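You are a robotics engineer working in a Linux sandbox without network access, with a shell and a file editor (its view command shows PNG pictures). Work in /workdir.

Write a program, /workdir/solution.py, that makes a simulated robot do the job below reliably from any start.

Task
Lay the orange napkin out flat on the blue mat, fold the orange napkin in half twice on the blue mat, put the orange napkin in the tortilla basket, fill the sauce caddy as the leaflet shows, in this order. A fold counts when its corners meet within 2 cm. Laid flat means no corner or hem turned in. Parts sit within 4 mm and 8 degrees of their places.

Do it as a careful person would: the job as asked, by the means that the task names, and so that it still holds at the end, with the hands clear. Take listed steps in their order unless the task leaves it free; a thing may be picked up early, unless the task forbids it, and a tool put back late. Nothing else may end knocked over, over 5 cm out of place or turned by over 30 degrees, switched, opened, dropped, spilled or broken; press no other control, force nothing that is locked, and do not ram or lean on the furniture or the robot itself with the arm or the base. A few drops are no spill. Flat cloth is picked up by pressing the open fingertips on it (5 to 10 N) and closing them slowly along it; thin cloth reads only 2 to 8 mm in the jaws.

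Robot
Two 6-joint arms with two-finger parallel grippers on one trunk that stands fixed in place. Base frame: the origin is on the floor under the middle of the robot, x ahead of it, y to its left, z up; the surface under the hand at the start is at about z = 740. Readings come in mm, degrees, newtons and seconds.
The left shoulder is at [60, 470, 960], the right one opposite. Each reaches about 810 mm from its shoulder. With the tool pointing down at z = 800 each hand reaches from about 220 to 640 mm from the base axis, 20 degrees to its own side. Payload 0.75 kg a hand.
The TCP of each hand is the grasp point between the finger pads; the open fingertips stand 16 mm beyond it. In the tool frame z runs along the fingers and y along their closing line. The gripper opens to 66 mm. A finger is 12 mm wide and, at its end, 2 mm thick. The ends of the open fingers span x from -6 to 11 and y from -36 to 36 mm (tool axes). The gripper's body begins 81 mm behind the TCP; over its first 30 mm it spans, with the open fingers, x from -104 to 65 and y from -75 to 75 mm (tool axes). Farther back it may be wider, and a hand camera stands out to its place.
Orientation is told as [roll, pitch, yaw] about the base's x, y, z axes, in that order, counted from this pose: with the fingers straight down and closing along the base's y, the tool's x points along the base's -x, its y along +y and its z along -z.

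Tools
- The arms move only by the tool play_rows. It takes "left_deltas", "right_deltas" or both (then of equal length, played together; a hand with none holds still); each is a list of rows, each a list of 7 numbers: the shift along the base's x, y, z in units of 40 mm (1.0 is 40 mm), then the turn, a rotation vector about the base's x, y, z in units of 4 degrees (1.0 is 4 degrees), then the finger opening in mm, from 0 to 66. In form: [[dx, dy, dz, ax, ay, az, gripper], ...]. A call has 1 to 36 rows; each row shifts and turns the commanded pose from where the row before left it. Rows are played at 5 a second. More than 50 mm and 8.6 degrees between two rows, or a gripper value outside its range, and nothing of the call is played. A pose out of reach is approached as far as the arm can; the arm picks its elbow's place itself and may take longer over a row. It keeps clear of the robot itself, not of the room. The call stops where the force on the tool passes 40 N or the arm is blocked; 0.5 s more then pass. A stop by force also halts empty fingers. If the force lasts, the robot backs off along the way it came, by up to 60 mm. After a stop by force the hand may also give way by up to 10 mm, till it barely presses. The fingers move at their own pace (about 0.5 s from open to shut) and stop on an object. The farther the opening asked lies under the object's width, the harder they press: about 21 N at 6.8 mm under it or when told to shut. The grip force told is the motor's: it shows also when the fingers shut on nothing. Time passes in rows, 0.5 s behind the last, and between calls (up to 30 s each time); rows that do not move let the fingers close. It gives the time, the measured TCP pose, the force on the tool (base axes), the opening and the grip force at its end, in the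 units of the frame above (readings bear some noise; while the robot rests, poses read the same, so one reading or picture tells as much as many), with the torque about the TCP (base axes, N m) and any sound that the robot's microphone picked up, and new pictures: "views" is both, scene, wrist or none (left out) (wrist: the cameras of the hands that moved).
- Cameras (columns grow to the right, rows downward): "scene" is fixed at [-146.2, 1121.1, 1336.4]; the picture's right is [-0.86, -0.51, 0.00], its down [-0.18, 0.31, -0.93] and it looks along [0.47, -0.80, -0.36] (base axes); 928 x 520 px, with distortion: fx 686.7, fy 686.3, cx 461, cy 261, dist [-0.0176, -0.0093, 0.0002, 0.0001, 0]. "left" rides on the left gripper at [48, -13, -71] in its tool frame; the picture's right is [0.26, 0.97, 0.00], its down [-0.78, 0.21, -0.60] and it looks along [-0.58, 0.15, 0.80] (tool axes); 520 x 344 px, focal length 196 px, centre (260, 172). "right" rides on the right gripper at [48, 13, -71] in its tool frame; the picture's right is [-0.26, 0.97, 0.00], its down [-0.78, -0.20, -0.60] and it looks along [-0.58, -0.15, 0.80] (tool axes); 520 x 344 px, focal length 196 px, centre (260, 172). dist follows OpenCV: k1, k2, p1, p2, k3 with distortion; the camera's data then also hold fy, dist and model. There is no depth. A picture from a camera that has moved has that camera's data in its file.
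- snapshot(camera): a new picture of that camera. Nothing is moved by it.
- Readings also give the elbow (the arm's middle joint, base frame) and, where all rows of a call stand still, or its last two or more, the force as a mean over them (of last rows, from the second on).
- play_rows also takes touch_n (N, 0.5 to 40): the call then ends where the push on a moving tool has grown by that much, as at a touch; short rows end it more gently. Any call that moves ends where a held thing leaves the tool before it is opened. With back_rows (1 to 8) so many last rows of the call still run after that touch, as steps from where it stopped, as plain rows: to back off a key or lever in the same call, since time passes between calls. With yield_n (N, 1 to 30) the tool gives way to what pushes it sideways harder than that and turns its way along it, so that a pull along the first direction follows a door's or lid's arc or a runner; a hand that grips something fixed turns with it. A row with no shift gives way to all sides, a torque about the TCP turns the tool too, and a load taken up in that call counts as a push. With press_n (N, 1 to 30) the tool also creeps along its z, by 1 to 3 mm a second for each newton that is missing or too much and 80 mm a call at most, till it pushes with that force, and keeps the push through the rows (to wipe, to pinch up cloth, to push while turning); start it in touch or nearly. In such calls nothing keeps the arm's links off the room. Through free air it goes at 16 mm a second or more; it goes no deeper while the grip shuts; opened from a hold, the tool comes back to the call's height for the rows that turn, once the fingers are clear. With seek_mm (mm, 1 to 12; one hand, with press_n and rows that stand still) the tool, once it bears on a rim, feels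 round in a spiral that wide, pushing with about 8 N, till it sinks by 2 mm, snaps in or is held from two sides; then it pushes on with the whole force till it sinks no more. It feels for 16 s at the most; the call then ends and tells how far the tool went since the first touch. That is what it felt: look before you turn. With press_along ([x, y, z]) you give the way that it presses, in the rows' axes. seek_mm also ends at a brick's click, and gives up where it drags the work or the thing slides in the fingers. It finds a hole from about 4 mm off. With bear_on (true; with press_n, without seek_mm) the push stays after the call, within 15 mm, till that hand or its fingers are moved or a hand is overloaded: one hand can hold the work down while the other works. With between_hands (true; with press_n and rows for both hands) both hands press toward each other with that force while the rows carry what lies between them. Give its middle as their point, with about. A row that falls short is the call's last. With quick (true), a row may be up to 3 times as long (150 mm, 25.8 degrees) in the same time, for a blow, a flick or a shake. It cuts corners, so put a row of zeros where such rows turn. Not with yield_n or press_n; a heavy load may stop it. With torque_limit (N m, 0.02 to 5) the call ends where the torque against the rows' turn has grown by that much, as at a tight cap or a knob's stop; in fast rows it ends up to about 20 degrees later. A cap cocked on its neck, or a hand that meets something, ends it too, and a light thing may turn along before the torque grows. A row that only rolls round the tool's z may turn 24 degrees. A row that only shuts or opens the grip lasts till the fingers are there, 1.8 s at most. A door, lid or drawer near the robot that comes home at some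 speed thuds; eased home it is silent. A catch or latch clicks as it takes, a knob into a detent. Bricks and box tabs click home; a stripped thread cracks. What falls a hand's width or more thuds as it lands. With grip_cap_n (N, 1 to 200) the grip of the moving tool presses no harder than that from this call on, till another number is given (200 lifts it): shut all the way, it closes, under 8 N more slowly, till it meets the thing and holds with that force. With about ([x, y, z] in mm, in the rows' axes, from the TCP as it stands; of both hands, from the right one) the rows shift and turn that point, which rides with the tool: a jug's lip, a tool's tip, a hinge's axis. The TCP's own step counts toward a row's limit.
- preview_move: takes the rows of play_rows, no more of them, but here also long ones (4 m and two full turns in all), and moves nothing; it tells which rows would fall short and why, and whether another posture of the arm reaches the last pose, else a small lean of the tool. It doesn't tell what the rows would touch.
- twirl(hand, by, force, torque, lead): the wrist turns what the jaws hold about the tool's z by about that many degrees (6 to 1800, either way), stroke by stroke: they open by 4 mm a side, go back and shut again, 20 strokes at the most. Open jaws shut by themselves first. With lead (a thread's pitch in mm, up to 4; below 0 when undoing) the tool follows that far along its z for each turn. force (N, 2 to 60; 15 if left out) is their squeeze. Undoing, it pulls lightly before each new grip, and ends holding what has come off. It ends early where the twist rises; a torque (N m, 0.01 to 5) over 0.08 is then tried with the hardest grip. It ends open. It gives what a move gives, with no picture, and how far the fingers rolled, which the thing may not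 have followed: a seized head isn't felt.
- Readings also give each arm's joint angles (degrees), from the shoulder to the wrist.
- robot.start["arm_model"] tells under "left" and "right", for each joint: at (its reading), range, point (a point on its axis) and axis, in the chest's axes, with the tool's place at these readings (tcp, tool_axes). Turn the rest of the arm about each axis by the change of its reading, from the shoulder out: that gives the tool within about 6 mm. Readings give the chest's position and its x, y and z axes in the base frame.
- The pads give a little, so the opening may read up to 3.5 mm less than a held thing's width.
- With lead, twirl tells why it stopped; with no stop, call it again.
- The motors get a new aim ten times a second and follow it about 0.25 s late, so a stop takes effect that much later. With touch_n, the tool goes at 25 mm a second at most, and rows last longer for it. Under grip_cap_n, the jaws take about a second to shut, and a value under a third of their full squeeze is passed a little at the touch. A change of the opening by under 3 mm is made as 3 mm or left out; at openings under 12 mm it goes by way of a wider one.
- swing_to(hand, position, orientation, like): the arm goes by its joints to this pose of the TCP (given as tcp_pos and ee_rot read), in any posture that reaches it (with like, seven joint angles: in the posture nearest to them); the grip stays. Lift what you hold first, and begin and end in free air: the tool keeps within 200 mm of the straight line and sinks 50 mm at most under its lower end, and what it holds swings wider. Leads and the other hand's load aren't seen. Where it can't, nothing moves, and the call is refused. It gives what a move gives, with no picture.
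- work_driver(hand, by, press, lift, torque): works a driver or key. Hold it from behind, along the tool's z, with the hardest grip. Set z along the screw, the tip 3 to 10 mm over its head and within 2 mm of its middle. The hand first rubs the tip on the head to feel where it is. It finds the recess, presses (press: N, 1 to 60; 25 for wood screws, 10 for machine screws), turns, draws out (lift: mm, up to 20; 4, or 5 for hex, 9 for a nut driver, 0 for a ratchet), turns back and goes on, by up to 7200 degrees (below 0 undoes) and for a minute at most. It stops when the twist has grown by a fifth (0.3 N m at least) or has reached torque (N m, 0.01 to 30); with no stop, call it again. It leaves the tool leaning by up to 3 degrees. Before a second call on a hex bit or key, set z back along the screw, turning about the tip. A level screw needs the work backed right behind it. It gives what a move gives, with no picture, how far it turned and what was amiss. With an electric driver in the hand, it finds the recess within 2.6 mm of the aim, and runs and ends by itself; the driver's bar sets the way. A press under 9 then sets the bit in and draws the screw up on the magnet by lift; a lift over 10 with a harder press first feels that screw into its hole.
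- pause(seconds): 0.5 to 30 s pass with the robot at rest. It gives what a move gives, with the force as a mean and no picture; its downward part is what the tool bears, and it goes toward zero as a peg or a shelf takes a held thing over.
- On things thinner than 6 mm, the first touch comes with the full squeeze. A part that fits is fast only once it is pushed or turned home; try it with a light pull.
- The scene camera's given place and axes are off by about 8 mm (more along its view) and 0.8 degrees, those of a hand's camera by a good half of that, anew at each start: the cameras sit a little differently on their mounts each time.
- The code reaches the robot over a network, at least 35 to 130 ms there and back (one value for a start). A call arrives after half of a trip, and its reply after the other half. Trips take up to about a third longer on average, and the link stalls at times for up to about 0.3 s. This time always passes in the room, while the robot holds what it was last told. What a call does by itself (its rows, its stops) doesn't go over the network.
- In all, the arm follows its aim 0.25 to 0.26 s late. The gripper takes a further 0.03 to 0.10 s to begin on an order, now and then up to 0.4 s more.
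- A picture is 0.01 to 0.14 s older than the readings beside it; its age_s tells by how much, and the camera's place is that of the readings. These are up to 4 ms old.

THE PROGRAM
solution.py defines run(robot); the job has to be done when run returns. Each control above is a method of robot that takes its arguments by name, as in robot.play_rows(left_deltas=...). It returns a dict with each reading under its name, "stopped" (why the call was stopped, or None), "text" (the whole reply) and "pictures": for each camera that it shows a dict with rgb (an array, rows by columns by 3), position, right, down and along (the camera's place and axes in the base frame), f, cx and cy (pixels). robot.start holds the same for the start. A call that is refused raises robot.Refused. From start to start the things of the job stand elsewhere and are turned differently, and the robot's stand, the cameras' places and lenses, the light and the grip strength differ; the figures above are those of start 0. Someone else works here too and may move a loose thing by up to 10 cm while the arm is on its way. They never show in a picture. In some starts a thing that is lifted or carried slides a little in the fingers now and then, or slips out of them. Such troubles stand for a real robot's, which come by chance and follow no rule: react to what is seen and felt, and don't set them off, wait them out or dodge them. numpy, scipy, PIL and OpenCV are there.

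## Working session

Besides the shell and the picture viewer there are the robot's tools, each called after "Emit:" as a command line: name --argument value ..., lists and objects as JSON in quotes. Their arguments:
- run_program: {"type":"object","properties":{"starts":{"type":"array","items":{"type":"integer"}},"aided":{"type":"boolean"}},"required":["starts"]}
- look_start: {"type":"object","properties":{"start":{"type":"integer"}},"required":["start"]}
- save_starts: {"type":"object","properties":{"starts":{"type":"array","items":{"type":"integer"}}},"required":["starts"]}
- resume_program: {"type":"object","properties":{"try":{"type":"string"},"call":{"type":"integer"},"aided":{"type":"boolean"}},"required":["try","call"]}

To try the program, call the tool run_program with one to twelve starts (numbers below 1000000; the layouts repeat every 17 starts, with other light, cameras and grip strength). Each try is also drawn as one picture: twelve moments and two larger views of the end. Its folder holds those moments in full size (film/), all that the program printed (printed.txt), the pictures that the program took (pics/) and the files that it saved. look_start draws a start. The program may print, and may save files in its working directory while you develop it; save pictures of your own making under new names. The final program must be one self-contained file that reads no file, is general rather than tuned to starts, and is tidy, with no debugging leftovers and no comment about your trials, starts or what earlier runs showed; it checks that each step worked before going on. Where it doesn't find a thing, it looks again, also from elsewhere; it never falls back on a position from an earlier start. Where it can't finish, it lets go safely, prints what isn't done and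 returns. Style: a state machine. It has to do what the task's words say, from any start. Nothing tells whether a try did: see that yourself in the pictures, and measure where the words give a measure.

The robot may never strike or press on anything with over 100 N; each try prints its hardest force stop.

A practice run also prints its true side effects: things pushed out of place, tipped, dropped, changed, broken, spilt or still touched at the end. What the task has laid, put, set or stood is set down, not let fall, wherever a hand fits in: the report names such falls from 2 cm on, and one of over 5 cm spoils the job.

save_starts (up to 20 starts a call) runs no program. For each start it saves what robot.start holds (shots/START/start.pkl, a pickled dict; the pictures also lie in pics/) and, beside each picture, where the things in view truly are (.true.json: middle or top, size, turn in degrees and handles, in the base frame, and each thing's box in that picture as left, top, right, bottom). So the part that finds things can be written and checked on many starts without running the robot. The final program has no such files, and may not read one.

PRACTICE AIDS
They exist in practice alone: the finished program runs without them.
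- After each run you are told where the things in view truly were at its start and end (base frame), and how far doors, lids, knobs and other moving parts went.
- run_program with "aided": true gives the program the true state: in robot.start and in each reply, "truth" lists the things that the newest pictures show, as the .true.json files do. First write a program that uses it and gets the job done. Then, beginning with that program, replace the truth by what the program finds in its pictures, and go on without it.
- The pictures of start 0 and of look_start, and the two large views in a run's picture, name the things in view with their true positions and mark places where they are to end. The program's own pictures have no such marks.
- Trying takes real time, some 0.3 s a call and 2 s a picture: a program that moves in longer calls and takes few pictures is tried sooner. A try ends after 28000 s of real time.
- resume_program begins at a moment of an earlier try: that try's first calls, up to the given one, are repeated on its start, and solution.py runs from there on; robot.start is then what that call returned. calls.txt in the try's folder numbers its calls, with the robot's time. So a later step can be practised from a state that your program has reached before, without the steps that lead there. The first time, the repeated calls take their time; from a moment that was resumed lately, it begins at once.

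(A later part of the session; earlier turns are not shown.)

```bash
cd /workdir; cat dev/g11.py; cat dev/table.py; cat dev/f3.py; cat src/m_job.py; cat src/z_dev.py
```

```text
# second fold: the left hand holds the bare lower hem
exec(open('/workdir/dev/g8.py').read().split('def fold2')[0])
def fold2(job,halved,inset=6,rin=13,op=40,rop=40,want=10.5,depth=95,back=27,run=182,taut=-1.5):
    rig,hands,F=job.rig,job.hands,job.folder; away,rightward=halved.axes; b=bearing(away)
    c0=REC.corners(); o=np.lexsort((c0[:,2],c0[:,1]>c0[:,1].mean()))
    if want: mend(F,halved,want,depth)
    hem=halved.edge_near(halved.corners[:2].mean(0),away); stripe=F.middle_stripe('left','right')*rightward; crease=halved.edge_near(hem+HALF*away,-away)
    G={'left':LineGrab(hem,away,inset,stripe),'right':LineGrab(crease,-away,rin,stripe)}; G['left'].opening=op; G['right'].opening=rop
    tilt=min(range(0,20,2),key=lambda t:max(rig.arms['right'].overreach(tool(b,t),at(G['right'].point,MAT_Z)),0))
    st={'left':(0,b,tool(b,back+tilt)),'right':(0,b,tool(b,tilt))}; c1=REC.corners()
    F.take_line(G,st,2); W=[rig.arms[s].width for s in HANDS]; c2=REC.corners(); off=[(rig.tip(s)[:2]-G[s].point)@np.c_[away,rightward] for s in HANDS]
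    rig.move({s:pose(at(t,MAT_Z+34),pace=10) for s,t in hands.tips().items()},rest=1,views='wrist')
    tips=hands.tips(); onward,spine=along(90),F.home+[-4,56]; ln=along(180); half=norm(tips['left']-tips['right'])/2+taut
    swing=turn([0,0,wrap(-b)]); path=(run,150,22),(run,146,22),(run-62,116,16),(0.35*run,62,22),(12,18,14)
    ways={s:[pose(at(t,MAT_Z+150),pace=22)]+[pose(at(spine-back_*onward+rig.arms[s].sign*half*ln,MAT_Z+h),swing@st[s][2],pace=p) for back_,h,p in path] for s,t in tips.items()}
    rig.move({s:w[:2] for s,w in ways.items()},views='scene'); c3=REC.corners(); tip=rig.tip('left')
    rig.move({s:w[2:] for s,w in ways.items()},views='scene'); c5=REC.corners(); hands.slip_off(onward)
    sh=job.on_mat(); c4=REC.corners(); D=norm(c4[:,None]-c4)
    line='%s true%s W%s off%s pinch(Rb,Rt,Lb,Lt)%s hang%s end%s max%.0f sides%s'%(str(TABLE[REC.run]).replace(' ','').replace("'",''),f(c1[o[[1,3]]]-c1[o[[0,2]]]),W,f(off),f((c2-c1)[o,:2]),f(c3[o]-tip),f(c4[o]-at(c4[o[2]],742)),D.max(),sh.sides().round())
    print(line); print(REC.run,line,file=open('/workdir/tmp/trials.txt','a'))
def run(robot):
    num=int(re.search(r'/(\d+)_start',os.getcwd()).group(1)); src,call,k=TABLE[num]
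    job,_=resume(robot,src,call); globals()['JOB']=job; job.st='x'
    try: fold2(job,job.on_mat(),**k)
    except Exception: print(traceback.format_exc()[-700:])
{53:('041_start60',120,dict(inset=5.5,op=38,rop=38,rin=8))}
def redirect(job,name):
    if REC.t>OPT['until'] and name not in('check_basket','check_folded','check_halved'): raise Trouble('time')
    if OPT['caddy']:
        if name=='spread': return 'take_stock'
        if name=='take_stock' and job.visits[name]>=8 or name=='check_caddy':
            print('caddy',REC.t,job.filler.waiting,job.filler.all_stand(SHIFTS)); OPT['caddy']=False; return 'spread'
        return name
    if name=='take_stock':
        print('BASKET',job.visits['spread'],REC.t,REC.state().split(' ',1)[-1])
        if not OPT.get('whole'): raise Trouble('enough')
    if name in('fold_once','fold_twice','put_away'): print(name,job.visits['spread'],REC.t,REC.state().split(' ',1)[-1])
    return name
def run(robot):
    robot=Rec(robot); v=robot.num
    globals()['RNG']=np.random.default_rng(v)
    OPT.update(caddy=v>=78,whole=True,until=600)
    if OPT['caddy']: OPT.update(drop=[list(CRUETS)[v%2],list(CRUETS)[3+v%3]],dropdir=(v*110)%360)
    job=Job(robot)
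    try: return job.run()
    except Exception: robot.say(traceback.format_exc()); print('CRASH',traceback.format_exc()[-300:])


# ---------------------------------------------------------------- the job

STEPS = ("lay the napkin out flat", "fold the napkin in half twice", "put the napkin in the basket",
         "fill the sauce caddy")
# Spots to look at for the napkin and the basket, and other places from which to look for the rest.
SPOTS = np.array([(630, 300), (370, 340), (520, 450), (680, 100), (290, 150), (450, -350)], float)
SHIFTS = [(0, 0, 0), (30, 45, -15), (-20, -50, 10)]


class Job:
    """A state machine: each state does one step or one check, and gives the next state."""

    # How often each state may be entered.
    LIMITS = {"calibrate": 3, "look_around": 3, "spread": 80, "fold_once": 12, "check_halved": 30,
              "fold_twice": 24, "check_folded": 16, "put_away": 8, "check_basket": 12,
              "take_stock": 14, "stand_up": 6, "fill": 20, "check_caddy": 1}

    def __init__(self, robot):
        self.robot, self.rig = robot, Rig(robot)
        self.hands = self.spreader = self.folder = self.filler = None
        self.napkin = self.basket = None    # as they were last seen
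        self.done = 0                       # how many of the STEPS
        self.visits = dict.fromkeys(self.LIMITS, 0)
        self.repeats = 0                    # how often the state has followed on itself

    def run(self):
        state = self.calibrate
        state = OPT.pop('from', state)  # dev
        try:
            while state:
                state = enter(self, state)  # dev
                name = state.__name__
                self.visits[name] += 1
                if self.visits[name] > self.LIMITS[name]:
                    raise Trouble(f"too many tries at '{name.replace('_', ' ')}'")
                following = state()
                self.repeats = self.repeats + 1 if following == state else 0
                state = following
        except (Trouble, self.robot.Refused) as trouble:
            self.give_up(trouble)

    def give_up(self, trouble):
        """Set down what is held, lift the hands and tell what is left."""
        try:
            if self.hands:
                self.hands.set_down()
                self.filler.put_back()
                self.hands.withdraw()
        except self.robot.Refused as refusal:
            print(f"The hands could not be withdrawn: {refusal}")
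        print(f"Stopped: {trouble}. Not done: {'; '.join(STEPS[self.done:])}.")
        if self.done == 3:
            print(f"Not in the caddy: {', '.join(self.filler.waiting) or 'unknown'}.")

    # ------------------------------------------------------------ finding things

    def viewpoint(self, name):
        """Another shift of the hand for each visit of a state."""
        return SHIFTS[(self.visits[name] - 1) % len(SHIFTS)]

    def on_mat(self):
        self.napkin = Sheet(self.hands.survey(), self.hands.room.mat, self.hands.room.mat)
        note('look', st=self.st, area=self.napkin.area / 900, **(dict(sides=self.napkin.sides(), blunt=self.napkin.blunt(), hem=self.napkin.hemmed()) if self.napkin.area > 15000 else {}))  # dev
        return self.napkin

    def find_napkin(self):
        """The napkin, on the mat or anywhere round it."""
        napkin = self.on_mat()
        if napkin.area and self.spreader.lies_on_mat(napkin):
            return napkin
        for spot in [napkin.middle, *SPOTS] if napkin.area else SPOTS:
            for _ in range(2):
                napkin = Sheet([self.hands.look_at(spot)], self.hands.room.mat, spot, 220, MAT_Z + 8)
                note('heap', area=napkin.area / 900)  # dev
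                if not napkin.area or norm(napkin.middle - spot) < 70:
                    break
                spot = napkin.middle
            if napkin.area:
                return napkin
        raise Trouble("the napkin is not to be seen")

    def find_basket(self):
        """Look for the basket from more and more places; true once it is found."""
        views = []
        for spot in [SPOTS[1] if self.basket is None else self.basket[:2], *SPOTS[:5]]:
            views.append(self.hands.look_at(spot))
            basket = find_basket(views)
            if basket is not None:
                self.basket = basket
                self.hands.room.posts["basket"] = basket_posts(basket)
                note('basket', at=basket)  # dev
                return True
        return False

    # ------------------------------------------------------------ the states

    def calibrate(self):
        mat = survey(self.rig, lift=25 * self.repeats)
        if mat is None:
            return self.calibrate
        self.hands = Hands(self.rig, Room(self.rig.arms, mat))
        self.spreader, self.filler = Spreader(self.hands), Filler(self.hands)
        note('cal', mat=mat, _arms={h: a.errors for h, a in self.rig.arms.items()})  # dev
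        return self.look_around

    def look_around(self):
        """Learn what stands round the mat, so as to keep clear of it."""
        if not self.filler.take_stock(SHIFTS[self.repeats]) and self.repeats < 2:
            return self.look_around
        if not self.find_basket():
            raise Trouble("the basket is not to be seen")
        return self.spread

    def spread(self):
        self.done = 0
        napkin = self.find_napkin()
        if self.spreader.is_ready(napkin):
            self.done, self.folder = 1, Folder(self.hands, napkin)
            return self.fold_once
        if not self.spreader.improve(napkin):
            raise Trouble("the napkin is out of reach")
        return self.spread

    def fold_once(self):
        return self.check_halved if self.folder.fold_once(self.napkin) else self.spread

    def check_halved(self):
        napkin = self.on_mat()
        return self.fold_twice if is_folded(napkin, 2) and self.folder.mend(napkin) else self.spread

    def fold_twice(self):
        if self.folder.fold_twice(self.napkin):
            return self.check_folded
        self.folder.misses += 1
        return self.check_halved if self.folder.misses < 4 else self.spread

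    def check_folded(self):
        if not is_neat(self.on_mat(), slack=self.visits["check_folded"] / 2):
            return self.spread
        self.done = 2
        return self.put_away

    def put_away(self):
        if not self.find_basket():
            raise Trouble("the basket is not to be seen")
        return self.check_basket if self.folder.put_away(self.napkin, self.basket) else self.check_folded

    def check_basket(self):
        """The napkin must lie in the basket with its corners still together."""
        view = self.hands.look_at(self.basket[:2], back=0)
        napkin = Sheet([view], self.hands.room.mat, self.basket, 180, BASKET_FLOOR + 6)
        note('inbasket', area=napkin.area / 900, **(dict(sides=napkin.sides(), off=np.abs((napkin.outline - self.basket[:2]) @ turn2(self.basket[2])).max()) if napkin.area else {}))  # dev
        if not (is_folded(napkin, 1) and lies_in(napkin, self.basket)):
            return self.spread
        self.done = 3
        return self.take_stock

    def take_stock(self):
        self.rig.move({"left": self.hands.parked("left")})
        found = self.filler.take_stock(self.viewpoint("take_stock"))
        if not self.filler.waiting:
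            return self.check_caddy
        return self.fill if found else self.stand_up

    def stand_up(self):
        """What does not stand on the table may have fallen over."""
        self.filler.stand_up(self.viewpoint("stand_up"))
        return self.take_stock

    def fill(self):
        if not self.filler.set_next():
            return self.take_stock
        return self.fill if self.filler.waiting else self.check_caddy

    def check_caddy(self):
        if not self.filler.all_stand(SHIFTS):
            raise Trouble("not every thing is seen standing in the caddy")
        self.done = 4
        self.hands.withdraw()
        print("Done: the napkin lies folded in the basket and the caddy is filled.")
        return None


def run(robot):
    Job(robot).run()


# ======== development harness ========
import pickle, os, time, sys, re, traceback, io, zlib, glob
class Rec:
    def __init__(s, robot):
        globals()['REC']=s; s._r=robot; s.start=robot.start; s.Refused=robot.Refused; s.truth={}; s.n=0; s.f=open('log.pkl','wb'); s.txt=open('dev.txt','w',buffering=1); s.t=0
        s.num=int(re.search(r'start(\d+)',os.getcwd()).group(1)); s.keep('start',{},robot.start)
    def keep(s,name,k,r):
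        for t in r.get('truth',[]) or []: s.truth[t['name']+('T' if 'top' in t else '')]=t
        q=dict(r); q['pictures']={c:dict(p,rgb=cv2.imencode('.jpg',p['rgb'][...,::-1],[cv2.IMWRITE_JPEG_QUALITY,98,cv2.IMWRITE_JPEG_SAMPLING_FACTOR,cv2.IMWRITE_JPEG_SAMPLING_FACTOR_444])[1].tobytes()) for c,p in (r.get('pictures') or {}).items()}
        s.put(name,k,q)
    def put(s,name,k,q): pickle.dump((s.n,name,k,q),s.f); s.f.flush()
    def say(s,*a): print(*a,file=s.txt)
    def mark(s,name,/,**k): s.put('mark',dict(k,name=name),{}); s.say('==',name,' '.join('%s=%s'%(a,str(np.round(b,1).tolist() if isinstance(b,(np.ndarray,float)) else b).replace(' ','')) for a,b in k.items() if not a.startswith('_')),s.state() if name in('look','inbasket','heap','over') else '')
    def state(s):
        n=s.truth.get('orange napkin')
        if not n: return ''
        c=np.array(n['own_corners']); D=norm(c[:,None,:2]-c[None,:,:2])
        return 'C%s P%s D%.0f o%s'%(str(c.astype(int).tolist()).replace(' ',''),str(np.sort(D[np.triu_indices(4,1)]).round().astype(int).tolist()).replace(' ',''),norm(c[:,None]-c).max(),n['lies_open'])
    def corners(s): return np.array(s.truth['orange napkin']['own_corners'])
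    def __getattr__(s,name):
        def f(**k):
            t=time.time(); r=getattr(s._r,name)(**k); s.n+=1; s.keep(name,k,r); s.t=r.get('t') or s.t
            n=[x for x in r.get('truth',[]) or [] if 'napkin' in x['name']]
            s.say(s.n,name[:5],'w%.0f'%(time.time()-t),'t',r.get('t'),{a:b for a,b in k.items() if 'deltas' not in a and a!='views'} or '',r.get('stopped') or '',*re.findall(r'(\w+) hand out of reach.*?\((.*?;.*?)\)',r.get('text','')),
                  *['%s %s %s F%s w%s'%(h[0],np.round(r[h+'_tcp_pos']).astype(int),np.round(r[h+'_ee_rot']).astype(int),np.round(r[h+'_force']).astype(int),r[h+'_gripper_width']) for h in HANDS if h+'_deltas' in k and h+'_tcp_pos' in r],
                  'C %s %s'%(str(np.array(n[0]['own_corners'],int).tolist()).replace(' ',''),n[0]['lies_open']) if n else '', r.get('sound') or '')
            return r
        return f
def note(name,**k): REC.mark(name,**k)
class _P(pickle.Pickler):
    def persistent_id(s,o):
        if o is globals().get('REC'): return 'robot'
        if isinstance(o,type) and o.__name__ in ('Job','Rig','Arm','Room','Hands','Spreader','Folder','Filler','Sheet','View','Grab','EdgeGrab','LineGrab'): return 'cls:'+o.__name__
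class _U(pickle.Unpickler):
    def persistent_load(s,p): return globals().get('REC') if p=='robot' else globals()[p[4:]]
def thaw(b): return _U(io.BytesIO(zlib.decompress(b))).load()
def redirect(job,name): return name
def enter(job,state):
    globals()['JOB']=job
    name=redirect(job,state.__name__); job.st=name
    keep=job.rig.reply; job.rig.reply={k:v for k,v in keep.items() if k!='pictures'}
    nap=job.napkin
    if name not in('fold_once','fold_twice','put_away'): job.napkin=None
    b=io.BytesIO(); _P(b).dump(job); job.napkin=nap
    note('state',to=name,n=REC.n,t=REC.t,_job=zlib.compress(b.getvalue(),1))
    return getattr(job,name)
_move=Rig.move
def _watched(rig,ways,*a,**k):
    job=globals().get('JOB')
    if not job or not job.hands: return _move(rig,ways,*a,**k)
    room=job.hands.room; W=in_step(ways); P={s:x.pose() for s,x in rig.arms.items()}; gr=999; ga=rig.closest(ways)
    but=job.filler.waiting[0] if job.st=='fill' and job.filler.waiting else None
    for n in range(max(map(len,W.values()))):
        Q=dict(P)
        for s,w in W.items(): Q[s]=(P[s][0] if w[n][1] is None else w[n][1],P[s][1] if w[n][0] is None else np.array(w[n][0],float)); Q[s]=(rig.arms[s].leaned(Q[s][1],Q[s][0]),Q[s][1])
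        for u in np.linspace(0,1,7)[1:]:
            for s in W: gr=min(gr,room.gap(rig.arms[s].balls(turn(turn_of(Q[s][0]@P[s][0].T)*u)@P[s][0],P[s][1]+(Q[s][1]-P[s][1])*u,40),but))
        P=Q
    if ga<15 or gr<3: REC.say('   !! gap arms %.0f room %.0f'%(ga,gr))
    r=_move(rig,ways,*a,**k)
    e={s[0]:np.round(rig.tip(s)-P[s][1],1).tolist() for s in W if norm(rig.tip(s)-P[s][1])>5}
    if e: REC.say('   miss',e)
    return r
Rig.move=_watched
def resume(robot,src,call):
    "the job of an earlier try as it was at that call"
    L=[]; f=open(glob.glob(f'/workdir/runs/{src}')[0]+'/log.pkl','rb')
    while True:
        try: L.append(pickle.load(f))
        except Exception: break
    k=[k for n,name,k,r in L if name=='mark' and k['name']=='state' and n==call][-1]
    st=dict(L[0][3]); st.update({a:v for a,v in robot.start.items() if a!='arm_model'}); robot.start=st
    robot=Rec(robot); job=thaw(k['_job'])
    robot.mark('cal',mat=job.hands.room.mat,_arms={h:a.errors for h,a in job.rig.arms.items()})
    robot.run=int(re.search(r'/(\d+)_start',os.getcwd()).group(1))
    return job,getattr(job,k['to'])
def dev_drop(f):
    if f.held.name not in OPT.get('drop',[]): return False
    OPT['drop'].remove(f.held.name); rig=f.rig; p=f.held.foot(); d=OPT.get('dropdir',0)
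    f.bring([(p+14*UP,10),(at(p,885),30)],f.held.heading)
    c=plane((330,-560),(480,-280),0)[::10,::10,:2].reshape(-1,2); P=f.room.posts_but(f.held.name); q=c[(norm(c[:,None]-P[:,:2])-P[:,2]).min(1).argmax()]
    ax=turn(50*at(along(d),0))@tool(f.arm.outward(q),0)
    rig.move({'right':[pose(at(q,930),tool(f.arm.outward(q),0),pace=30),pose(at(q,880),ax,pace=20),pose(),pose(grip=66),pose()]})
    f.let_go(58); note('dropped'); return True
OPT=dict(); RNG=np.random.default_rng(0)
def pinched(rig,grabs,empty,attempt,w0,t0):
    for s in empty:
        g=grabs[s]; R=t0[s][0]; y=R[:,1]*np.sign(R[:2,1]@g.inward)
        REC.mark('pinch',s=s[0],k='SE'[1-g.still] if isinstance(g,EdgeGrab) else 'N',n=attempt,op=round(g.opening),roll=round(norm(g.roll)),F=PRESS,w=(OPT['first'][s][0],w0[s],rig.arms[s].width),rl=float(np.degrees(np.arcsin(y[2]))),
                 par=[float(x) for x in (getattr(g,'depth',0),norm(g.roll),g.sink,g.halt,np.degrees(np.arcsin(-R[2,0])).round())],_st=JOB.st,_first=OPT['first'][s],_pose=t0[s],_point=g.point,_inward=g.inward,_ok=rig.arms[s].width>0.4)
```

```bash
cd /workdir; cat dev/g8.py | head -40; cat src/e_sheet.py
```

```text
# second fold: the left hand first, leaning over the cloth
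TABLE=eval(open('/workdir/dev/table.py').read())
f=lambda x:str(np.round(x).astype(int).tolist()).replace(' ','')
def mend(self,halved,want,depth):
    hands,(away,rightward),corners=self.hands,halved.axes,halved.corners
    hems={side:halved.edge_near(corners[:2].mean(0)+aside*rightward,away) for side,aside in zip(HANDS,(-85,85))}
    goals=hands.poise({side:hem+depth*away for side,hem in hems.items()},bearing(away),MAT_Z+4)
    hands.nudge(goals,{side:want*away-arm.sign*rightward for side,arm in self.rig.arms.items()})
def fold2(job,halved,lam=18,c=1.5,rin=13,op=43,want=9.5,depth=95,back=27):
    globals()['WRIST_REACH']=600.
    rig,hands,F=job.rig,job.hands,job.folder; away,rightward=halved.axes; b=bearing(away)
    c0=REC.corners(); o=np.lexsort((c0[:,2],c0[:,1]>c0[:,1].mean()))
    if want: mend(F,halved,want,depth)
    hem=halved.edge_near(halved.corners[:2].mean(0),away); stripe=F.middle_stripe('left','right')*rightward; crease=halved.edge_near(hem+HALF*away,-away)
    G={'left':LineGrab(hem,away,c+5.2*np.cos(np.radians(lam)),stripe),'right':LineGrab(crease,-away,rin,stripe,False)}; G['left'].opening=op
    st={'left':(0,b,tool(b,-lam))}
    hands.hover({'left':G['left']},st); v=hands.close_up('left',MAT_Z+2.5); s=v.bare_strip(hem,away,F.margins['near']); c1=REC.corners()
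    G['left'].aim(v); hands.pinch({'left':G['left']},st); rig.picture('left'); W=[rig.arms['left'].width]; c2=REC.corners()
    tilt=min(range(0,20,2),key=lambda t:max(rig.arms['right'].overreach(tool(b,t),at(G['right'].point,MAT_Z)),0))
    st={'left':(0,b,tool(b,back+tilt)),'right':(0,b,tool(b,tilt))}
    rig.move({'left':pose(at(G['left'].point,MAT_Z+12),st['left'][2])},views='wrist'); W+=[rig.arms['left'].width]
    F.take_line({'right':G['right']},st,2); W+=[rig.arms['right'].width]
    rig.move({s:pose(at(t,MAT_Z+34),pace=10) for s,t in hands.tips().items()},rest=1,views='both')
    F.hang_and_lay(st,F.home+[-4,56],along(90),182)
    sh=job.on_mat(); c4=REC.corners(); D=norm(c4[:,None]-c4)
    line='%s strip%.1f true%s W%s pinch(Rb,Rt,Lb,Lt)%s end%s max%.0f sides%s'%(str(TABLE[REC.run]).replace(' ','').replace("'",''),s,f(c1[o[[1,3]]]-c1[o[[0,2]]]),W,f((c2-c1)[o]),f(c4[o]-at(c4[o[2]],742)),D.max(),sh.sides().round())
    print(line); print(REC.run,line,file=open('/workdir/tmp/trials.txt','a'))
def run(robot):
    num=int(re.search(r'/(\d+)_start',os.getcwd()).group(1)); src,call,k=TABLE[num]
    job,_=resume(robot,src,call); globals()['JOB']=job; job.st='x'
    try: fold2(job,job.on_mat(),**k)
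    except Exception: print(traceback.format_exc()[-700:])


# ---------------------------------------------------------------- the napkin as it lies

SIZE = 300.0              # of the napkin
CELL = 2.0                # size of a cell of the top view
PITCH = 40.0              # of the pale stripes
MARGINS = (23.5, 34.0)    # from a hem to the middle of the first pale stripe
TABLE_HUE = np.array([0.82, 1.0, 0.77])


class Sheet:
    """The napkin seen from above: its outline, and which parts of that are true hems."""

    def __init__(self, views, mat, centre, half=300.0, z=MAT_Z + 1.5):
        steps = np.arange(-half, half + 1, CELL)
        self.origin = np.asarray(centre[:2]) - half
        grid = np.stack(np.meshgrid(steps + centre[0], steps + centre[1], [z]), -1)[:, :, 0]
        warmth, pale, glow, straw, weight = [], [], [], [], []
        for view in views:
            pixels = view.project(grid)
            red, green, blue = (sample(part, pixels) + 3 for part in unclipped(view))
            sharpness = norm(view.project(grid + [1, 0, 0]) - pixels) * norm(
                view.project(grid + [0, 1, 0]) - pixels)
            weight.append(view.sees(pixels) * (red + green + blue > 110) * sharpness ** 2)
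            warmth.append(np.minimum((red - blue) / (red + blue) + 0.12,
                                     (red - green) / (red + green) + 0.035))
            pale.append(np.minimum(green / red, 1))
            glow.append(red)
            straw.append((green - blue > 0.54 * (red - blue)) & (green > 1.15 * blue) & (red > green)
                         & (sample(view.rgb[..., 0], pixels) < 248) & (weight[-1] > 0))
        weight = np.array(weight)
        self.known = weight.sum(0) > 0
        self.pale, glow = (weight * [pale, glow]).sum(1) / (weight.sum(0) + 1e-12)
        warmth = np.where(weight > 0, warmth, 1).min(0)
        on_mat = mat_distance(grid[..., :2], mat) < -15
        straw = cv2.medianBlur(np.uint8(np.any(straw, 0) & ~on_mat), 3)
        basket = cv2.dilate(cv2.erode(straw, np.ones((7, 7))), np.ones((19, 19))) & straw
        self.mask = self.largest_piece(self.known & (warmth > 0) & (basket == 0), glow, on_mat)
        self.area = self.mask.sum() * CELL ** 2
        if self.area > 0:
            self.middle = self.place(np.argwhere(self.mask)[:, ::-1].mean(0))
            self.trace()

    def place(self, cells):
        return self.origin + CELL * np.asarray(cells)

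    def read(self, image, points):
        return sample(image.astype(np.float32), (points - self.origin) / CELL)

    def largest_piece(self, cloth, glow, on_mat):
        """The piece with the most orange in it, with its holes filled."""
        orange = cloth & (self.pale > 0.3) & (self.pale < 0.68)
        # Off the mat, pale stripes are told by lying near the orange and being about as bright.
        cloth &= orange | on_mat | maximum_filter(orange, 15) & (glow > 0.58 * maximum_filter(glow * orange, 15))
        cloth = cv2.morphologyEx(cloth.astype(np.uint8), cv2.MORPH_OPEN, np.ones((3, 3)))
        count, labels = cv2.connectedComponents(cloth)
        orange = np.bincount(labels[orange | on_mat], minlength=count)
        orange[0] = 0
        mask = np.zeros_like(cloth)
        if orange.max() * CELL ** 2 > 2500:
            piece = (labels == orange.argmax()).astype(np.uint8)
            cv2.drawContours(mask, cv2.findContours(piece, cv2.RETR_EXTERNAL, 1)[0], -1, 1, -1)
        return mask

    def trace(self):
        """The outline at even steps, anticlockwise; its bends, hems and tips."""
        fine = cv2.resize(cv2.GaussianBlur(self.mask * 255, (0, 0), 0.8), None, fx=2, fy=2)
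        contour = max(cv2.findContours((fine > 127).astype(np.uint8), cv2.RETR_EXTERNAL, 1)[0], key=len)
        points = self.place((contour[::-1, 0] - 0.5) / 2)
        points = gaussian_filter1d(points, 1.5, axis=0, mode="wrap")
        way = np.r_[0, np.cumsum(norm(np.diff(points, axis=0)))]
        even = np.arange(0, way[-1], CELL)
        self.outline = np.column_stack([np.interp(even, way, part) for part in points.T])
        ahead = np.roll(self.outline, -12, 0) - self.outline
        behind = self.outline - np.roll(self.outline, 12, 0)
        self.bend = wrap(bearing(ahead.T) - bearing(behind.T))
        self.hem = self.find_hems()
        peaks = (self.bend == maximum_filter1d(self.bend, 21, mode="wrap")) & (self.bend > 28)
        self.tips = np.flatnonzero(peaks)

    def find_hems(self):
        """A hem has a stripe running beside it at the right distance; a crease mostly has not."""
        tangent = np.roll(self.outline, -7, 0) - np.roll(self.outline, 7, 0)
        tangent /= norm(tangent)[:, None] + 1e-9
        inward = across(tangent.T).T
        depths = np.arange(7, 52, 2.0)
        points = (self.outline[:, None, None] + depths[:, None, None] * inward[:, None, None]
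                  + np.linspace(-14, 14, 8)[:, None] * tangent[:, None, None])
        profile = np.percentile(self.read(self.pale, points), 30, axis=2)
        inside = self.read(self.mask, points).mean((1, 2)) > 0.8
        dark, light = np.percentile(self.pale[self.mask > 0], [20, 92])
        stripe = np.max([profile[:, np.abs(off) <= 2].max(1) - np.maximum(
            profile[:, (off <= -10) & (off > -26)].mean(1), profile[:, off >= 10].mean(1))
            for off in depths - np.array(MARGINS)[:, None]], 0)
        hem = inside & (stripe > 0.45 * (light - dark))
        return median_filter(hem.astype(np.uint8), 11, mode="wrap") > 0

    def hem_between(self, first, second):
        """The length of true hem on a nearly straight stretch of outline between two tips."""
        count, length = len(self.outline), 0.0
        for a, b in ((first, second), (second, first)):
            stretch = np.arange(a, a + (b - a) % count) % count
            if len(stretch) * CELL < 1.15 * norm(self.outline[a] - self.outline[b]):
                length = max(length, self.hem[stretch].sum() * CELL)
        return length

    def cornerness(self, tip):
        """How much a tip of the outline looks like one of the napkin's own corners."""
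        low, high = sorted(self.hem[(tip + way * np.arange(8, 26)) % len(self.hem)].mean()
                           for way in (-1, 1))
        square = abs(self.bend[tip] - 88) < 30
        return (0.6 * low + 0.4 * high) * square + 0.3 * min(self.bend[tip] / 90, 1.2)

    def inside(self, tip, depth):
        """The point that lies so far inside a tip of the outline, and the way in."""
        point = self.outline[tip]
        cells = self.place(np.argwhere(self.mask)[:, ::-1])
        inward = unit(cells[norm(cells - point) < 45].mean(0) - point)
        return point + depth * inward, inward

    def corners(self):
        """Where the straight sides meet: near left, near right, far right, far left."""
        axes = turn2(wrap(cv2.minAreaRect(np.float32(self.outline))[2], 90))
        corners = []
        for signs in np.array([[-1, 1], [-1, -1], [1, -1], [1, 1]]):
            points = self.outline @ axes * signs
            corner = points[points.sum(1).argmax()].copy()
            for axis in (0, 1, 0, 1):
                back = corner[1 - axis] - points[:, 1 - axis]
                side = points[(back > 14) & (back < 60) & (points[:, axis] > corner[axis] - 45), axis]
                corner[axis] = np.median(side) if len(side) else corner[axis]
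            corners.append(axes @ (corner * signs))
        return np.array(corners)

    def axes(self):
        """The ways along its sides: away from the robot, and to the right."""
        away = unit([-1, -1, 1, 1] @ self.corners + across([-1, 1, 1, -1] @ self.corners))
        return np.array([away, -across(away)])

    def sides(self):
        """Lengths of the near, right, far and left side."""
        return norm(np.roll(self.corners, -1, 0) - self.corners)

    def blunt(self):
        """How far the outline stays away from each corner."""
        return norm(self.outline - self.corners[:, None]).min(1)

    def along_sides(self):
        """For each side, the numbers of eighteen points of the outline that are spread along it."""
        ends = np.linspace(self.corners, np.roll(self.corners, -1, 0), 22, axis=1)[:, 2:-2]
        return norm(self.outline - ends[..., None, :]).argmin(-1)

    def hemmed(self):
        """For each half of each side, the share that is true hem."""
        return self.hem[self.along_sides()].reshape(8, -1).mean(1)

    def edge_near(self, point, inward):
        """Where the line that runs inward through this point meets the cloth."""
        depths, asides = np.arange(-19.75, 20, 0.5), np.linspace(-6, 6, 5)
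        cloth = self.read(self.mask, point + depths[:, None, None] * inward + asides[:, None] * across(inward))
        return point + (20 - 40 * cloth.mean()) * inward

    def margins(self):
        """Of a spread napkin: how far the first stripes lie from the near, far, left and right hem."""
        (away, rightward), edges = self.axes, self.outline[self.along_sides()]
        inward = np.array([away, -rightward, -away, rightward])[:, None]
        narrow, wide = (self.read(self.pale, edges + margin * inward).mean(1) for margin in MARGINS)
        near, right, far, left = narrow - wide
        return dict(zip(("near", "far", "left", "right"),
                        MARGINS[::1 if near > far else -1] + MARGINS[::1 if left > right else -1]))

    def is_flat(self, slack):
        """Whether it is a full square with true hems and sharp corners, give or take so many mm."""
        return (self.area > 0.91 * SIZE ** 2 and np.abs(self.sides() - SIZE + 6).max() < 11 + slack
                and self.blunt().max() < 6.5 + slack and np.sort(self.hemmed())[int(slack >= 3)] > 0.5)


class CloseUp:
    """Cloth at a given height, as one hand sees it from near by."""

    STEPS = np.arange(-PITCH / 2, PITCH / 2, 0.5)

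    def __init__(self, view, z):
        self.view, self.z = view, z

    def scan(self, point, way, run):
        """Warmth, paleness and visibility on short lines along `way`, side by side over the stretch `run`."""
        points = point + self.STEPS[:, None, None] * way + np.linspace(*run, 16)
        pixels = self.view.project(np.insert(points, 2, self.z, axis=-1))
        red, green, blue = (sample(self.view.rgb[..., c].astype(np.float32), pixels) + 3 for c in range(3))
        return (red - blue) / (red + blue), green / red, self.view.sees(pixels)

    def edge_near(self, point, inward, half=8.0):
        """Where the line that runs inward through this point meets the cloth; the point if that is not seen."""
        warmth, _, seen = self.scan(point, inward, np.outer([-half, half], across(inward)))
        if not seen.any() or np.ptp(warmth[seen]) < 0.35:
            return point
        cloth = (seen & (warmth > np.percentile(warmth[seen], 3) + 0.2)).sum(1) > 0.5 * seen.sum(1)
        return point + self.STEPS[np.convolve(cloth, np.ones(6))[5:].argmax()] * inward

    def stripe_near(self, point, way, run):
        """How far along `way` the nearest pale stripe lies, judged over the stretch `run`."""
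        warmth, pale, seen = self.scan(point, way, run)
        seen &= warmth > -0.08
        if seen.sum() < 200:
            return 0.0
        dark, light = np.percentile(pale[seen], [30, 90])
        paleness = (np.clip(pale - dark, 0, light - dark) * seen).sum(1) / (seen.sum(1) + 1)
        return self.STEPS[gaussian_filter1d(paleness, 6, mode="wrap").argmax()]

    def bare_strip(self, point, inward, margin, half=22.0):
        """How much of the lower layers the top one leaves bare near a point of the edge, by its first stripe."""
        edge = self.edge_near(point, inward, half)
        return 14 + self.stripe_near(edge + (margin + 14) * inward, inward, np.outer([-half, half], across(inward)))


def table_colour(view):
    """The colour of the green table in this picture, or a usual one."""
    table = is_table(smooth(view.rgb)) & (view.free > 0) & (view.rgb.max(2) < 250)
    return np.median(view.rgb[table], 0) if table.sum() > 2000 else 160 * TABLE_HUE


def balanced(view):
    """The picture with the camera's colour cast taken out, judged by the table."""
    colour = table_colour(view)
    return np.float32(view.rgb * TABLE_HUE * colour[1] / colour)


def unclipped(view):
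    """Red, green and blue of the balanced picture, with the red put back into overexposed orange."""
    red, green, blue = np.moveaxis(balanced(view), -1, 0)
    clipped = (view.rgb[..., 0] > 240) & (view.rgb[..., 2] < 140)
    return np.maximum(red, clipped * np.minimum(green / 0.58, 1.36 * table_colour(view)[1])), green, blue
```

```bash
cd /workdir; cat src/c_rig.py src/d_room.py; tail -12 tmp/trials.txt
```

```text
# ---------------------------------------------------------------- both arms

def pose(tip=None, axes=None, grip=None, pace=45.0):
    """A waypoint of the fingertips; what is left out stays. `pace` is in mm a row."""
    return tip, axes, grip, pace


def apart(first, second):
    """The least distance between two sets of balls."""
    return (norm(first[0][:, None] - second[0]) - first[1][:, None] - second[1]).min()


def in_step(ways):
    """The hands' ways as lists of equal length."""
    ways = {side: way if isinstance(way, list) else [way] for side, way in ways.items()}
    count = max(map(len, ways.values()))
    return {side: way + [pose()] * (count - len(way)) for side, way in ways.items()}


class Leg:
    """A straight move between two readings; the wrist rolls the way that its range allows."""

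    def __init__(self, arm, here, there, grip, pace):
        self.start, self.shift, self.grip = here[0], there[1] - here[1], grip
        self.roll = np.array([0, 0, arm.roll_sign * (there[2][5] - here[2][5])])
        self.swing = turn_of(there[0] @ turn(-self.roll) @ here[0].T)
        turning = max(norm(turn_of(self.axes(u + 0.01) @ self.axes(u).T)) for u in (0, 0.5, 1))
        self.rows = max(norm(self.shift) / pace, 100 * turning / 8.4, 1)

    def axes(self, share):
        return turn(self.swing * share) @ self.start @ turn(self.roll * share)

    def played(self, shares):
        return [[*self.shift * (b - a) / 40, *turn_of(self.axes(b) @ self.axes(a).T) / 4, self.grip]
                for a, b in zip(shares, shares[1:])]


class Rig:
    """Moves the arms to true poses and takes pictures."""

    def __init__(self, robot):
        self.robot = robot
        self.arms = {side: Arm(side, robot.start) for side in HANDS}
        self.reply = robot.start
        self.stopped = None
        self.patience = 3

    def tip(self, side):
        return self.arms[side].pose()[1]

    def axes(self, side):
        return self.arms[side].pose()[0]

    def play(self, rows, **options):
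        """Play rows in as many calls as they need; gives the number of a row that fell short."""
        total, press = len(next(iter(rows.values()))), options.get("press_n")
        for first in range(0, total, 36):
            parts = {side: np.array(r[first:first + 36], float) for side, r in rows.items()}
            led = {side + "_deltas": self.arms[side].leading(part, press).tolist()
                   for side, part in parts.items()}
            self.reply = self.robot.play_rows(**led, **options)
            self.stopped = self.reply["stopped"]
            for side, arm in self.arms.items():
                if side in parts:
                    arm.follow(self.reply, parts[side], press)
                else:
                    arm.note(self.reply)
            short = re.search(r"out of reach.*?row (\d+)", self.reply["text"])
            if self.stopped or short:
                return first + int(short.group(1)) if short and not self.stopped else None
        return None

    def move(self, ways, rest=0, **options):
        """Go through each hand's waypoints, the hands keeping step; true unless stopped."""
        ways = in_step(ways)
        count = len(next(iter(ways.values())))
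        legs = {side: self.legs(self.arms[side], way) for side, way in ways.items()}
        rows, ends = {side: [] for side in ways}, []
        for number in range(count):
            steps = int(np.ceil(max(legs[side][number].rows for side in ways)))
            shares = np.linspace(0, 1, steps + 1)
            if number == count - 1 and max(norm(legs[s][number].shift) for s in ways) > 13 * steps:
                shares = np.insert(shares, -1, 1 - 0.32 / steps)
            for side in ways:
                rows[side] += legs[side][number].played(shares)
            ends.append(len(rows[side]))
        for side in ways:
            rows[side] += [[0] * 6 + [rows[side][-1][6]]] * rest
        short = self.play(rows, **options)
        # A row that falls short ends its call: go on from there, but not for ever.
        if short and short < ends[-1] and self.patience > 0:
            self.patience -= 1
            done = np.searchsorted(ends, short, side="right")
            self.move({side: way[done:] for side, way in ways.items()}, rest, **options)
            self.patience += 1
        return not self.stopped

    @staticmethod
    def legs(arm, way):
        (axes, tip), grip = arm.pose(), arm.grip
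        here, legs = (arm.read_axes, arm.read_tcp, arm.joints), []
        for new_tip, new_axes, new_grip, pace in way:
            grip = grip if new_grip is None else new_grip
            there = here
            if new_tip is not None or new_axes is not None:
                tip = tip if new_tip is None else np.asarray(new_tip, float)
                axes = axes if new_axes is None else new_axes
                there = arm.reading_for(arm.leaned(tip, axes), tip, here[2])
            legs.append(Leg(arm, here, there, grip, pace))
            here = there
        return legs

    def settle(self, goals, within=2.0, tries=2):
        """Take up what the soft joints left of a move; goals are (tip, axes) for each hand."""
        for _ in range(tries):
            off = {s: pose(*goal, pace=6) for s, goal in goals.items()
                   if norm(goal[0] - self.tip(s)) > within}
            if not off:
                break
            self.move(off)

    def picture(self, side):
        """A new picture of a hand's camera, with the readings."""
        return self.arms[side].raw(self.robot.snapshot(camera=side)["pictures"][side])

    def view(self, side):
        return self.arms[side].view(self.picture(side))

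    def closest(self, *turns):
        """How close the arms come to each other over these moves."""
        poses, least = {side: arm.pose() for side, arm in self.arms.items()}, np.inf
        for ways in map(in_step, turns):
            for stops in zip(*ways.values()):
                goals = dict(poses)
                for side, (tip, axes, _, _) in zip(ways, stops):
                    tip = poses[side][1] if tip is None else np.asarray(tip)
                    goals[side] = self.arms[side].leaned(tip, poses[side][0] if axes is None else axes), tip
                for share in np.linspace(0.2, 1, 5):
                    least = min(least, apart(*(self.arms[side].balls(
                        turn(share * turn_of(goals[side][0] @ axes.T)) @ axes,
                        tip + share * (goals[side][1] - tip)) for side, (axes, tip) in poses.items())))
                poses = goals
        return least

    def travel(self, ways, **options):
        """Move through free air: both hands at once, or in turn if they would come too close."""
        plans = [[ways]]
        if len(ways) == 2:
            plans += [[{side: ways[side]} for side in order] for order in (HANDS, HANDS[::-1])]
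        turns = max(plans, key=lambda plan: min(self.closest(*plan) + 8 * (len(plan) == 1), 40))
        return all([self.move(ways, **options) for ways in turns])

    def look(self, ways):
        """Move, come to rest and give the views of the hands that moved."""
        self.travel(ways, rest=2)
        return [self.view(side) for side in ways]


# Left-hand poses (x, y, z, heading, tilt) for the calibration; the right hand mirrors them.
SURVEY = {
    "left": [(330, 150, 960, -45, -10), (400, 140, 890, -92, 0), (400, 110, 880, -52, 28),
             (290, 150, 830, -48, 10), (300, 110, 1030, -5, -15), (520, 200, 960, -100, 5)],
    "right": [(330, -200, 960, 45, -10), (400, -200, 900, 92, 0), (400, -170, 900, 52, 28),
              (300, -170, 900, 40, 5), (300, -150, 1030, 5, -15), (540, -420, 980, 110, 15)]}


def survey(rig, lift=0.0):
    """Photograph the mat from several postures and calibrate the arms; gives the mat's place."""
    raws = {side: [] for side in HANDS}
    for stops in zip(*(SURVEY[side] for side in HANDS)):
        rig.move({side: pose([x, y, z + lift], tool(heading, tilt), OPEN)
                  for side, (x, y, z, heading, tilt) in zip(HANDS, stops)}, rest=2)
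        for side in HANDS:
            raws[side].append(rig.picture(side))
    for arm in rig.arms.values():
        arm.errors = np.zeros(15)
    mat, miss = calibrate(rig.arms, raws)
    return mat if miss < 1.0 else None


# ---------------------------------------------------------------- keeping clear

LEAFLET_WIDTH, LEAFLET_TOP, LEAFLET_SLOPE = 440.0, 1010.0, 0.33
TRUNK = np.array([85.0, 960.0])    # its front and its top


class Room:
    """What stands round the mat, and hand poses that keep clear of it."""

    def __init__(self, arms, mat):
        self.arms, self.mat = arms, mat
        self.leaflet = mat[:2] + [MAT_HALF[0] + 5, -LEAFLET_WIDTH / 2], along(90)
        self.leaflet_seen = False
        self.posts = {}    # for each thing, rows of x, y, radius and top that cover it

    def to_leaflet(self, points, height):
        """About how far these points are from the leaflet; below 0 behind it."""
        end, direction = self.leaflet
        beside, before = np.moveaxis((points - end) @ np.c_[direction, across(direction)], -1, 0)
        return functools.reduce(np.maximum, [0.95 * (before + LEAFLET_SLOPE * (height - TABLE_Z)),
                                             height - LEAFLET_TOP, -beside - 20, beside - LEAFLET_WIDTH])

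    def posts_but(self, name):
        return np.vstack([rows for other, rows in self.posts.items() if other != name] + [np.zeros((1, 4))])

    def gap(self, balls, but=None):
        """The least distance from these balls to the things on the table, the leaflet and the trunk."""
        (centres, radii), posts = balls, self.posts_but(but)
        beside = np.maximum(norm(centres[:, None, :2] - posts[:, :2]) - posts[:, 2], 0)
        above = np.maximum(centres[:, 2:] - posts[:, 3], 0)
        trunk = (centres[:, [0, 2]] - TRUNK).max(1)
        return (np.min([self.to_leaflet(centres[:, :2], centres[:, 2]), np.hypot(beside, above).min(1), trunk], 0)
                - radii).min()

    def blank_out(self, views, names):
        """Mark the leaflet and the named things as not seen in these views."""
        (end, direction), circle = self.leaflet, along(np.arange(0, 360, 30)).T
        lean = at(-LEAFLET_SLOPE * across(direction), 1) * (LEAFLET_TOP - TABLE_Z)
        solids = [[at(end + (first + width) * direction + 8 * across(direction), TABLE_Z) + rise * lean
                   for width in (0, 40) for rise in (0, 1)] for first in np.arange(-35, LEAFLET_WIDTH, 40)]
        solids += [[at(post[:2] + (post[2] + 5) * way, z) for way in circle for z in (TABLE_Z, post[3] + 5)]
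                   for name in names for post in np.array(self.posts.get(name, []))]
        for view, solid in itertools.product(views, solids):
            if ((solid - view.position) @ view.axes[:, 2]).min() > 30:
                cv2.fillConvexPoly(view.free, cv2.convexHull(np.int32(view.project(solid))), 0)

    def highest(self, start, end, but=None):
        """The top of the tallest thing near the line between two places."""
        posts = self.posts_but(but)
        near = norm(np.linspace(start, end, 30)[:, None] - posts[:, :2]).min(0) < posts[:, 2] + 70
        return posts[near, 3].max(initial=TABLE_Z)

    def grip_cost(self, side, point, heading, tilt, opening, name):
        """How awkward it is to have the fingers so on both sides of that point of a thing."""
        arm, axes = self.arms[side], tool(heading, tilt)
        tip, twist = point + 12 * axes[:, 2], wrap(heading - arm.outward(point))
        if max(arm.overreach(axes, tip), arm.overreach(axes, tip + 45 * UP)) > -4 or abs(twist) > 153:
            return np.inf
        balls = arm.balls(axes, tip, opening)
        gap, (wrist, *_, elbow) = self.gap(balls, but=name), balls[0][-8:]
        bend = np.degrees(np.arccos(unit(wrist - elbow) @ axes[:, 2]))
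        cost = (max(20 - gap, 0) / 5) ** 2 + (twist / 80) ** 2
        cost += (max(210 - norm((wrist - arm.shoulder)[:2]), 0) / 15) ** 2
        return cost + (max(35 - bend, 0) / 10) ** 2 + (max(bend - 105, 0) / 5) ** 2 if gap > -3 else np.inf

    def astride(self, side, point, tilt, opening, name):
        """The best (cost, heading) for tilted fingers on both sides of an upright thing."""
        return min((self.grip_cost(side, point, heading, tilt, opening, name), heading)
                   for heading in self.arms[side].outward(point) + np.arange(-152, 153, 8.0))

    def stances(self, side, grab):
        """Poses for a Grab, best first: (cost, heading, axes, balls)."""
        arm, tip, heading, found = self.arms[side], at(grab.point, MAT_Z), grab.heading, []
        outward, cant = arm.outward(tip), turn(grab.roll)
        for own in heading + 180 * np.round((outward - heading) / 180) + np.arange(-100, 101, 10.0):
            for tilt in np.arange(-24, 43, 6.0) if abs(own - outward) <= 100 else ():
                axes = cant @ tool(own, tilt)
                if arm.overreach(axes, tip) <= 0:
                    balls = arm.balls(axes, tip, grab.opening)
                    gap = self.gap(balls)
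                    if gap > 8:
                        cost = (wrap(own - heading, 180) / grab.strict) ** 2 + ((tilt - grab.tilt) / 30) ** 2
                        cost += ((own - outward) / 150) ** 2 + (max(25 - gap, 0) / 12) ** 2
                        found.append((cost, own, axes, balls))
        return sorted(found, key=lambda stance: stance[0])

    def together(self, choices):
        """The cheapest stances of one or two hands that leave room between them, or None."""
        if len(choices) == 1:
            return next(({side: found[0]} for side, found in choices.items() if found), None)
        pairs = sorted(itertools.product(choices["left"][:60], choices["right"][:60]),
                       key=lambda pair: pair[0][0] + pair[1][0])
        return next((dict(zip(HANDS, pair)) for pair in pairs[:1500]
                     if apart(pair[0][3], pair[1][3]) > 25), None)

    def carrying(self, tips, headings):
        """Tool axes for shut hands at these points, near the given headings and well clear."""
        best = -np.inf, None
        for share, lean in itertools.product((1, 0.6, 0.3, 0), (0, 12, 24, 36, -12)):
            axes, balls = {}, []
            for side, tip in tips.items():
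                arm = self.arms[side]
                outward = arm.outward(tip)
                heading = outward + share * np.clip(wrap(headings[side] - outward), -115, 115)
                axes[side] = arm.leaned(tip, tool(heading), lean)
                balls.append(arm.balls(axes[side], tip, 30))
            gap = min([self.gap(b) for b in balls] + [apart(*balls) - 15] * (len(balls) - 1)
                      if len(balls) > 1 else [self.gap(balls[0])])
            if gap > 12:
                return axes
            best = max(best, (gap, axes), key=lambda entry: entry[0])
        return best[1]
44 (041_start60,120,{}) W[1.9, 1.6, 1.9, 1.6] span118 pinch(D,C,A,B)[[1,8,0],[9,14,3],[1,-6,0],[6,-9,-1]] hang[[-5,-6,-118],[-10,-9,-107],[27,12,-146],[23,55,-135]] end(C,A,B)[[-4,4,6],[38,8,1],[36,24,1]] max45 sides[162. 146. 177. 155.]
45 (041_start60,120,{look:1,H:75}) W[0.0, 1.9, 0.0, 1.9] span116 pinch(D,C,A,B)[[23,10,0],[31,19,1],[26,-9,0],[33,-14,-1]] hang[[56,31,-165],[53,25,-165],[101,100,-165],[77,91,-165]] end(C,A,B)[[-3,-13,2],[42,59,0],[28,66,0]] max85 sides[ 90. 141. 147. 147.]
46 (041_start60,120,{}) W[2.8, 2.5, 2.2, 2.5] span133 off[8,-1] pinch(Rb,Rt,Lb,Lt)[[11,2,0],[22,7,1],[20,-4,0],[23,-11,-1]] hang[[65,70,-153],[-14,-8,-118],[136,97,-153],[19,35,-139]] end[[-69,-30,1],[-129,-50,1],[0,0,4],[-119,-31,1]] max138 sides[142. 193. 151. 165.]
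47 (041_start60,120,{reach:18,lead:4,endtilt:50,roll:4}) W[1.9, 1.9, 1.9, 1.9] span130 off[5,-3] pinch(Rb,Rt,Lb,Lt)[[12,2,0],[24,9,1],[4,-2,1],[5,-9,-1]] hang[[69,62,-151],[-5,-8,-125],[52,82,-151],[8,25,-137]] end[[25,-13,0],[-43,-24,1],[0,0,1],[-45,-15,1]] max70 sides[141. 164. 148. 150.]
48 (041_start60,120,{}) strip8.5 true[[5,5,2],[8,-1,6]] W[2.2, 2.2, 1.6] pinch(Rb,Rt,Lb,Lt)[[0,1,0],[-9,10,-1],[1,-1,1],[-17,-30,-6]] end[[-31,-23,1],[-118,-24,1],[0,0,1],[-125,25,1]] max127 sides[150. 182. 158. 160.]
49 r y0 lam25(25) c1.3 op40 roll0.6 strip9.0 W1.6 move(Rb,Rt,Lb,Lt)[1,17,0,-17] #21
49 l y-100 lam25(24) c-0.8 op36 roll-0.8 strip3.0 W1.6 move(Rb,Rt,Lb,Lt)[0,-3,-23,-1] #37
49 r y100 lam25(25) c1.5 op36 roll0.4 strip1.5 W2.2 move(Rb,Rt,Lb,Lt)[0,26,0,0] #50
50 (041_start60,120,{}) W[1.6, 1.6, 1.6, 1.6] span114 off[14,11] pinchL(Rb,Rt,Lb,Lt)[[-1,3],[0,2],[-7,-14],[-14,-27]] R[[8,0],[20,2],[6,2],[9,3]] hang[[-16,6,-139],[-30,-1,-107],[3,0,-149],[-25,29,-120]] end[[-10,2,1],[-19,14,1],[0,0,2],[-23,44,1]] max50 sides[163. 152. 144. 151.]
51 (041_start60,120,{}) true[[6,5,2],[9,-1,6]] W[4.0, 1.9] off[[5,3],[11,-2]] pinch(Rb,Rt,Lb,Lt)[[3,11],[11,15],[-1,-19],[1,-16]] hang[[15,5,-143],[20,-4,-133],[1,0,-143],[6,10,-138]] end[[13,-10,1],[18,-4,6],[0,0,7],[6,1,1]] max18 sides[150. 159. 149. 149.]
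52 (041_start60,120,{inset:3.5,op:37,rop:37}) true[[8,3,2],[10,-1,6]] W[1.9, 1.6] off[[1,1],[1,1]] pinch(Rb,Rt,Lb,Lt)[[-2,14],[8,21],[-3,-13],[5,-19]] hang[[-3,-18,-137],[26,-18,-135],[5,-21,-140],[31,6,-144]] end[[-3,-2,4],[32,-2,4],[0,0,3],[35,0,1]] max38 sides[147. 165. 149. 161.]
53 (041_start60,120,{inset:5.5,op:38,rop:38,rin:8}) true[[5,5,2],[8,-1,5]] W[3.4, 1.6] off[[1,3],[5,-4]] pinch(Rb,Rt,Lb,Lt)[[3,10],[7,11],[-5,-17],[-5,-15]] hang[[1,-6,-142],[1,-11,-133],[-8,-3,-141],[3,4,-140]] end[[5,-5,1],[7,-1,5],[0,0,3],[8,5,1]] max10 sides[151. 152. 149. 149.]
```

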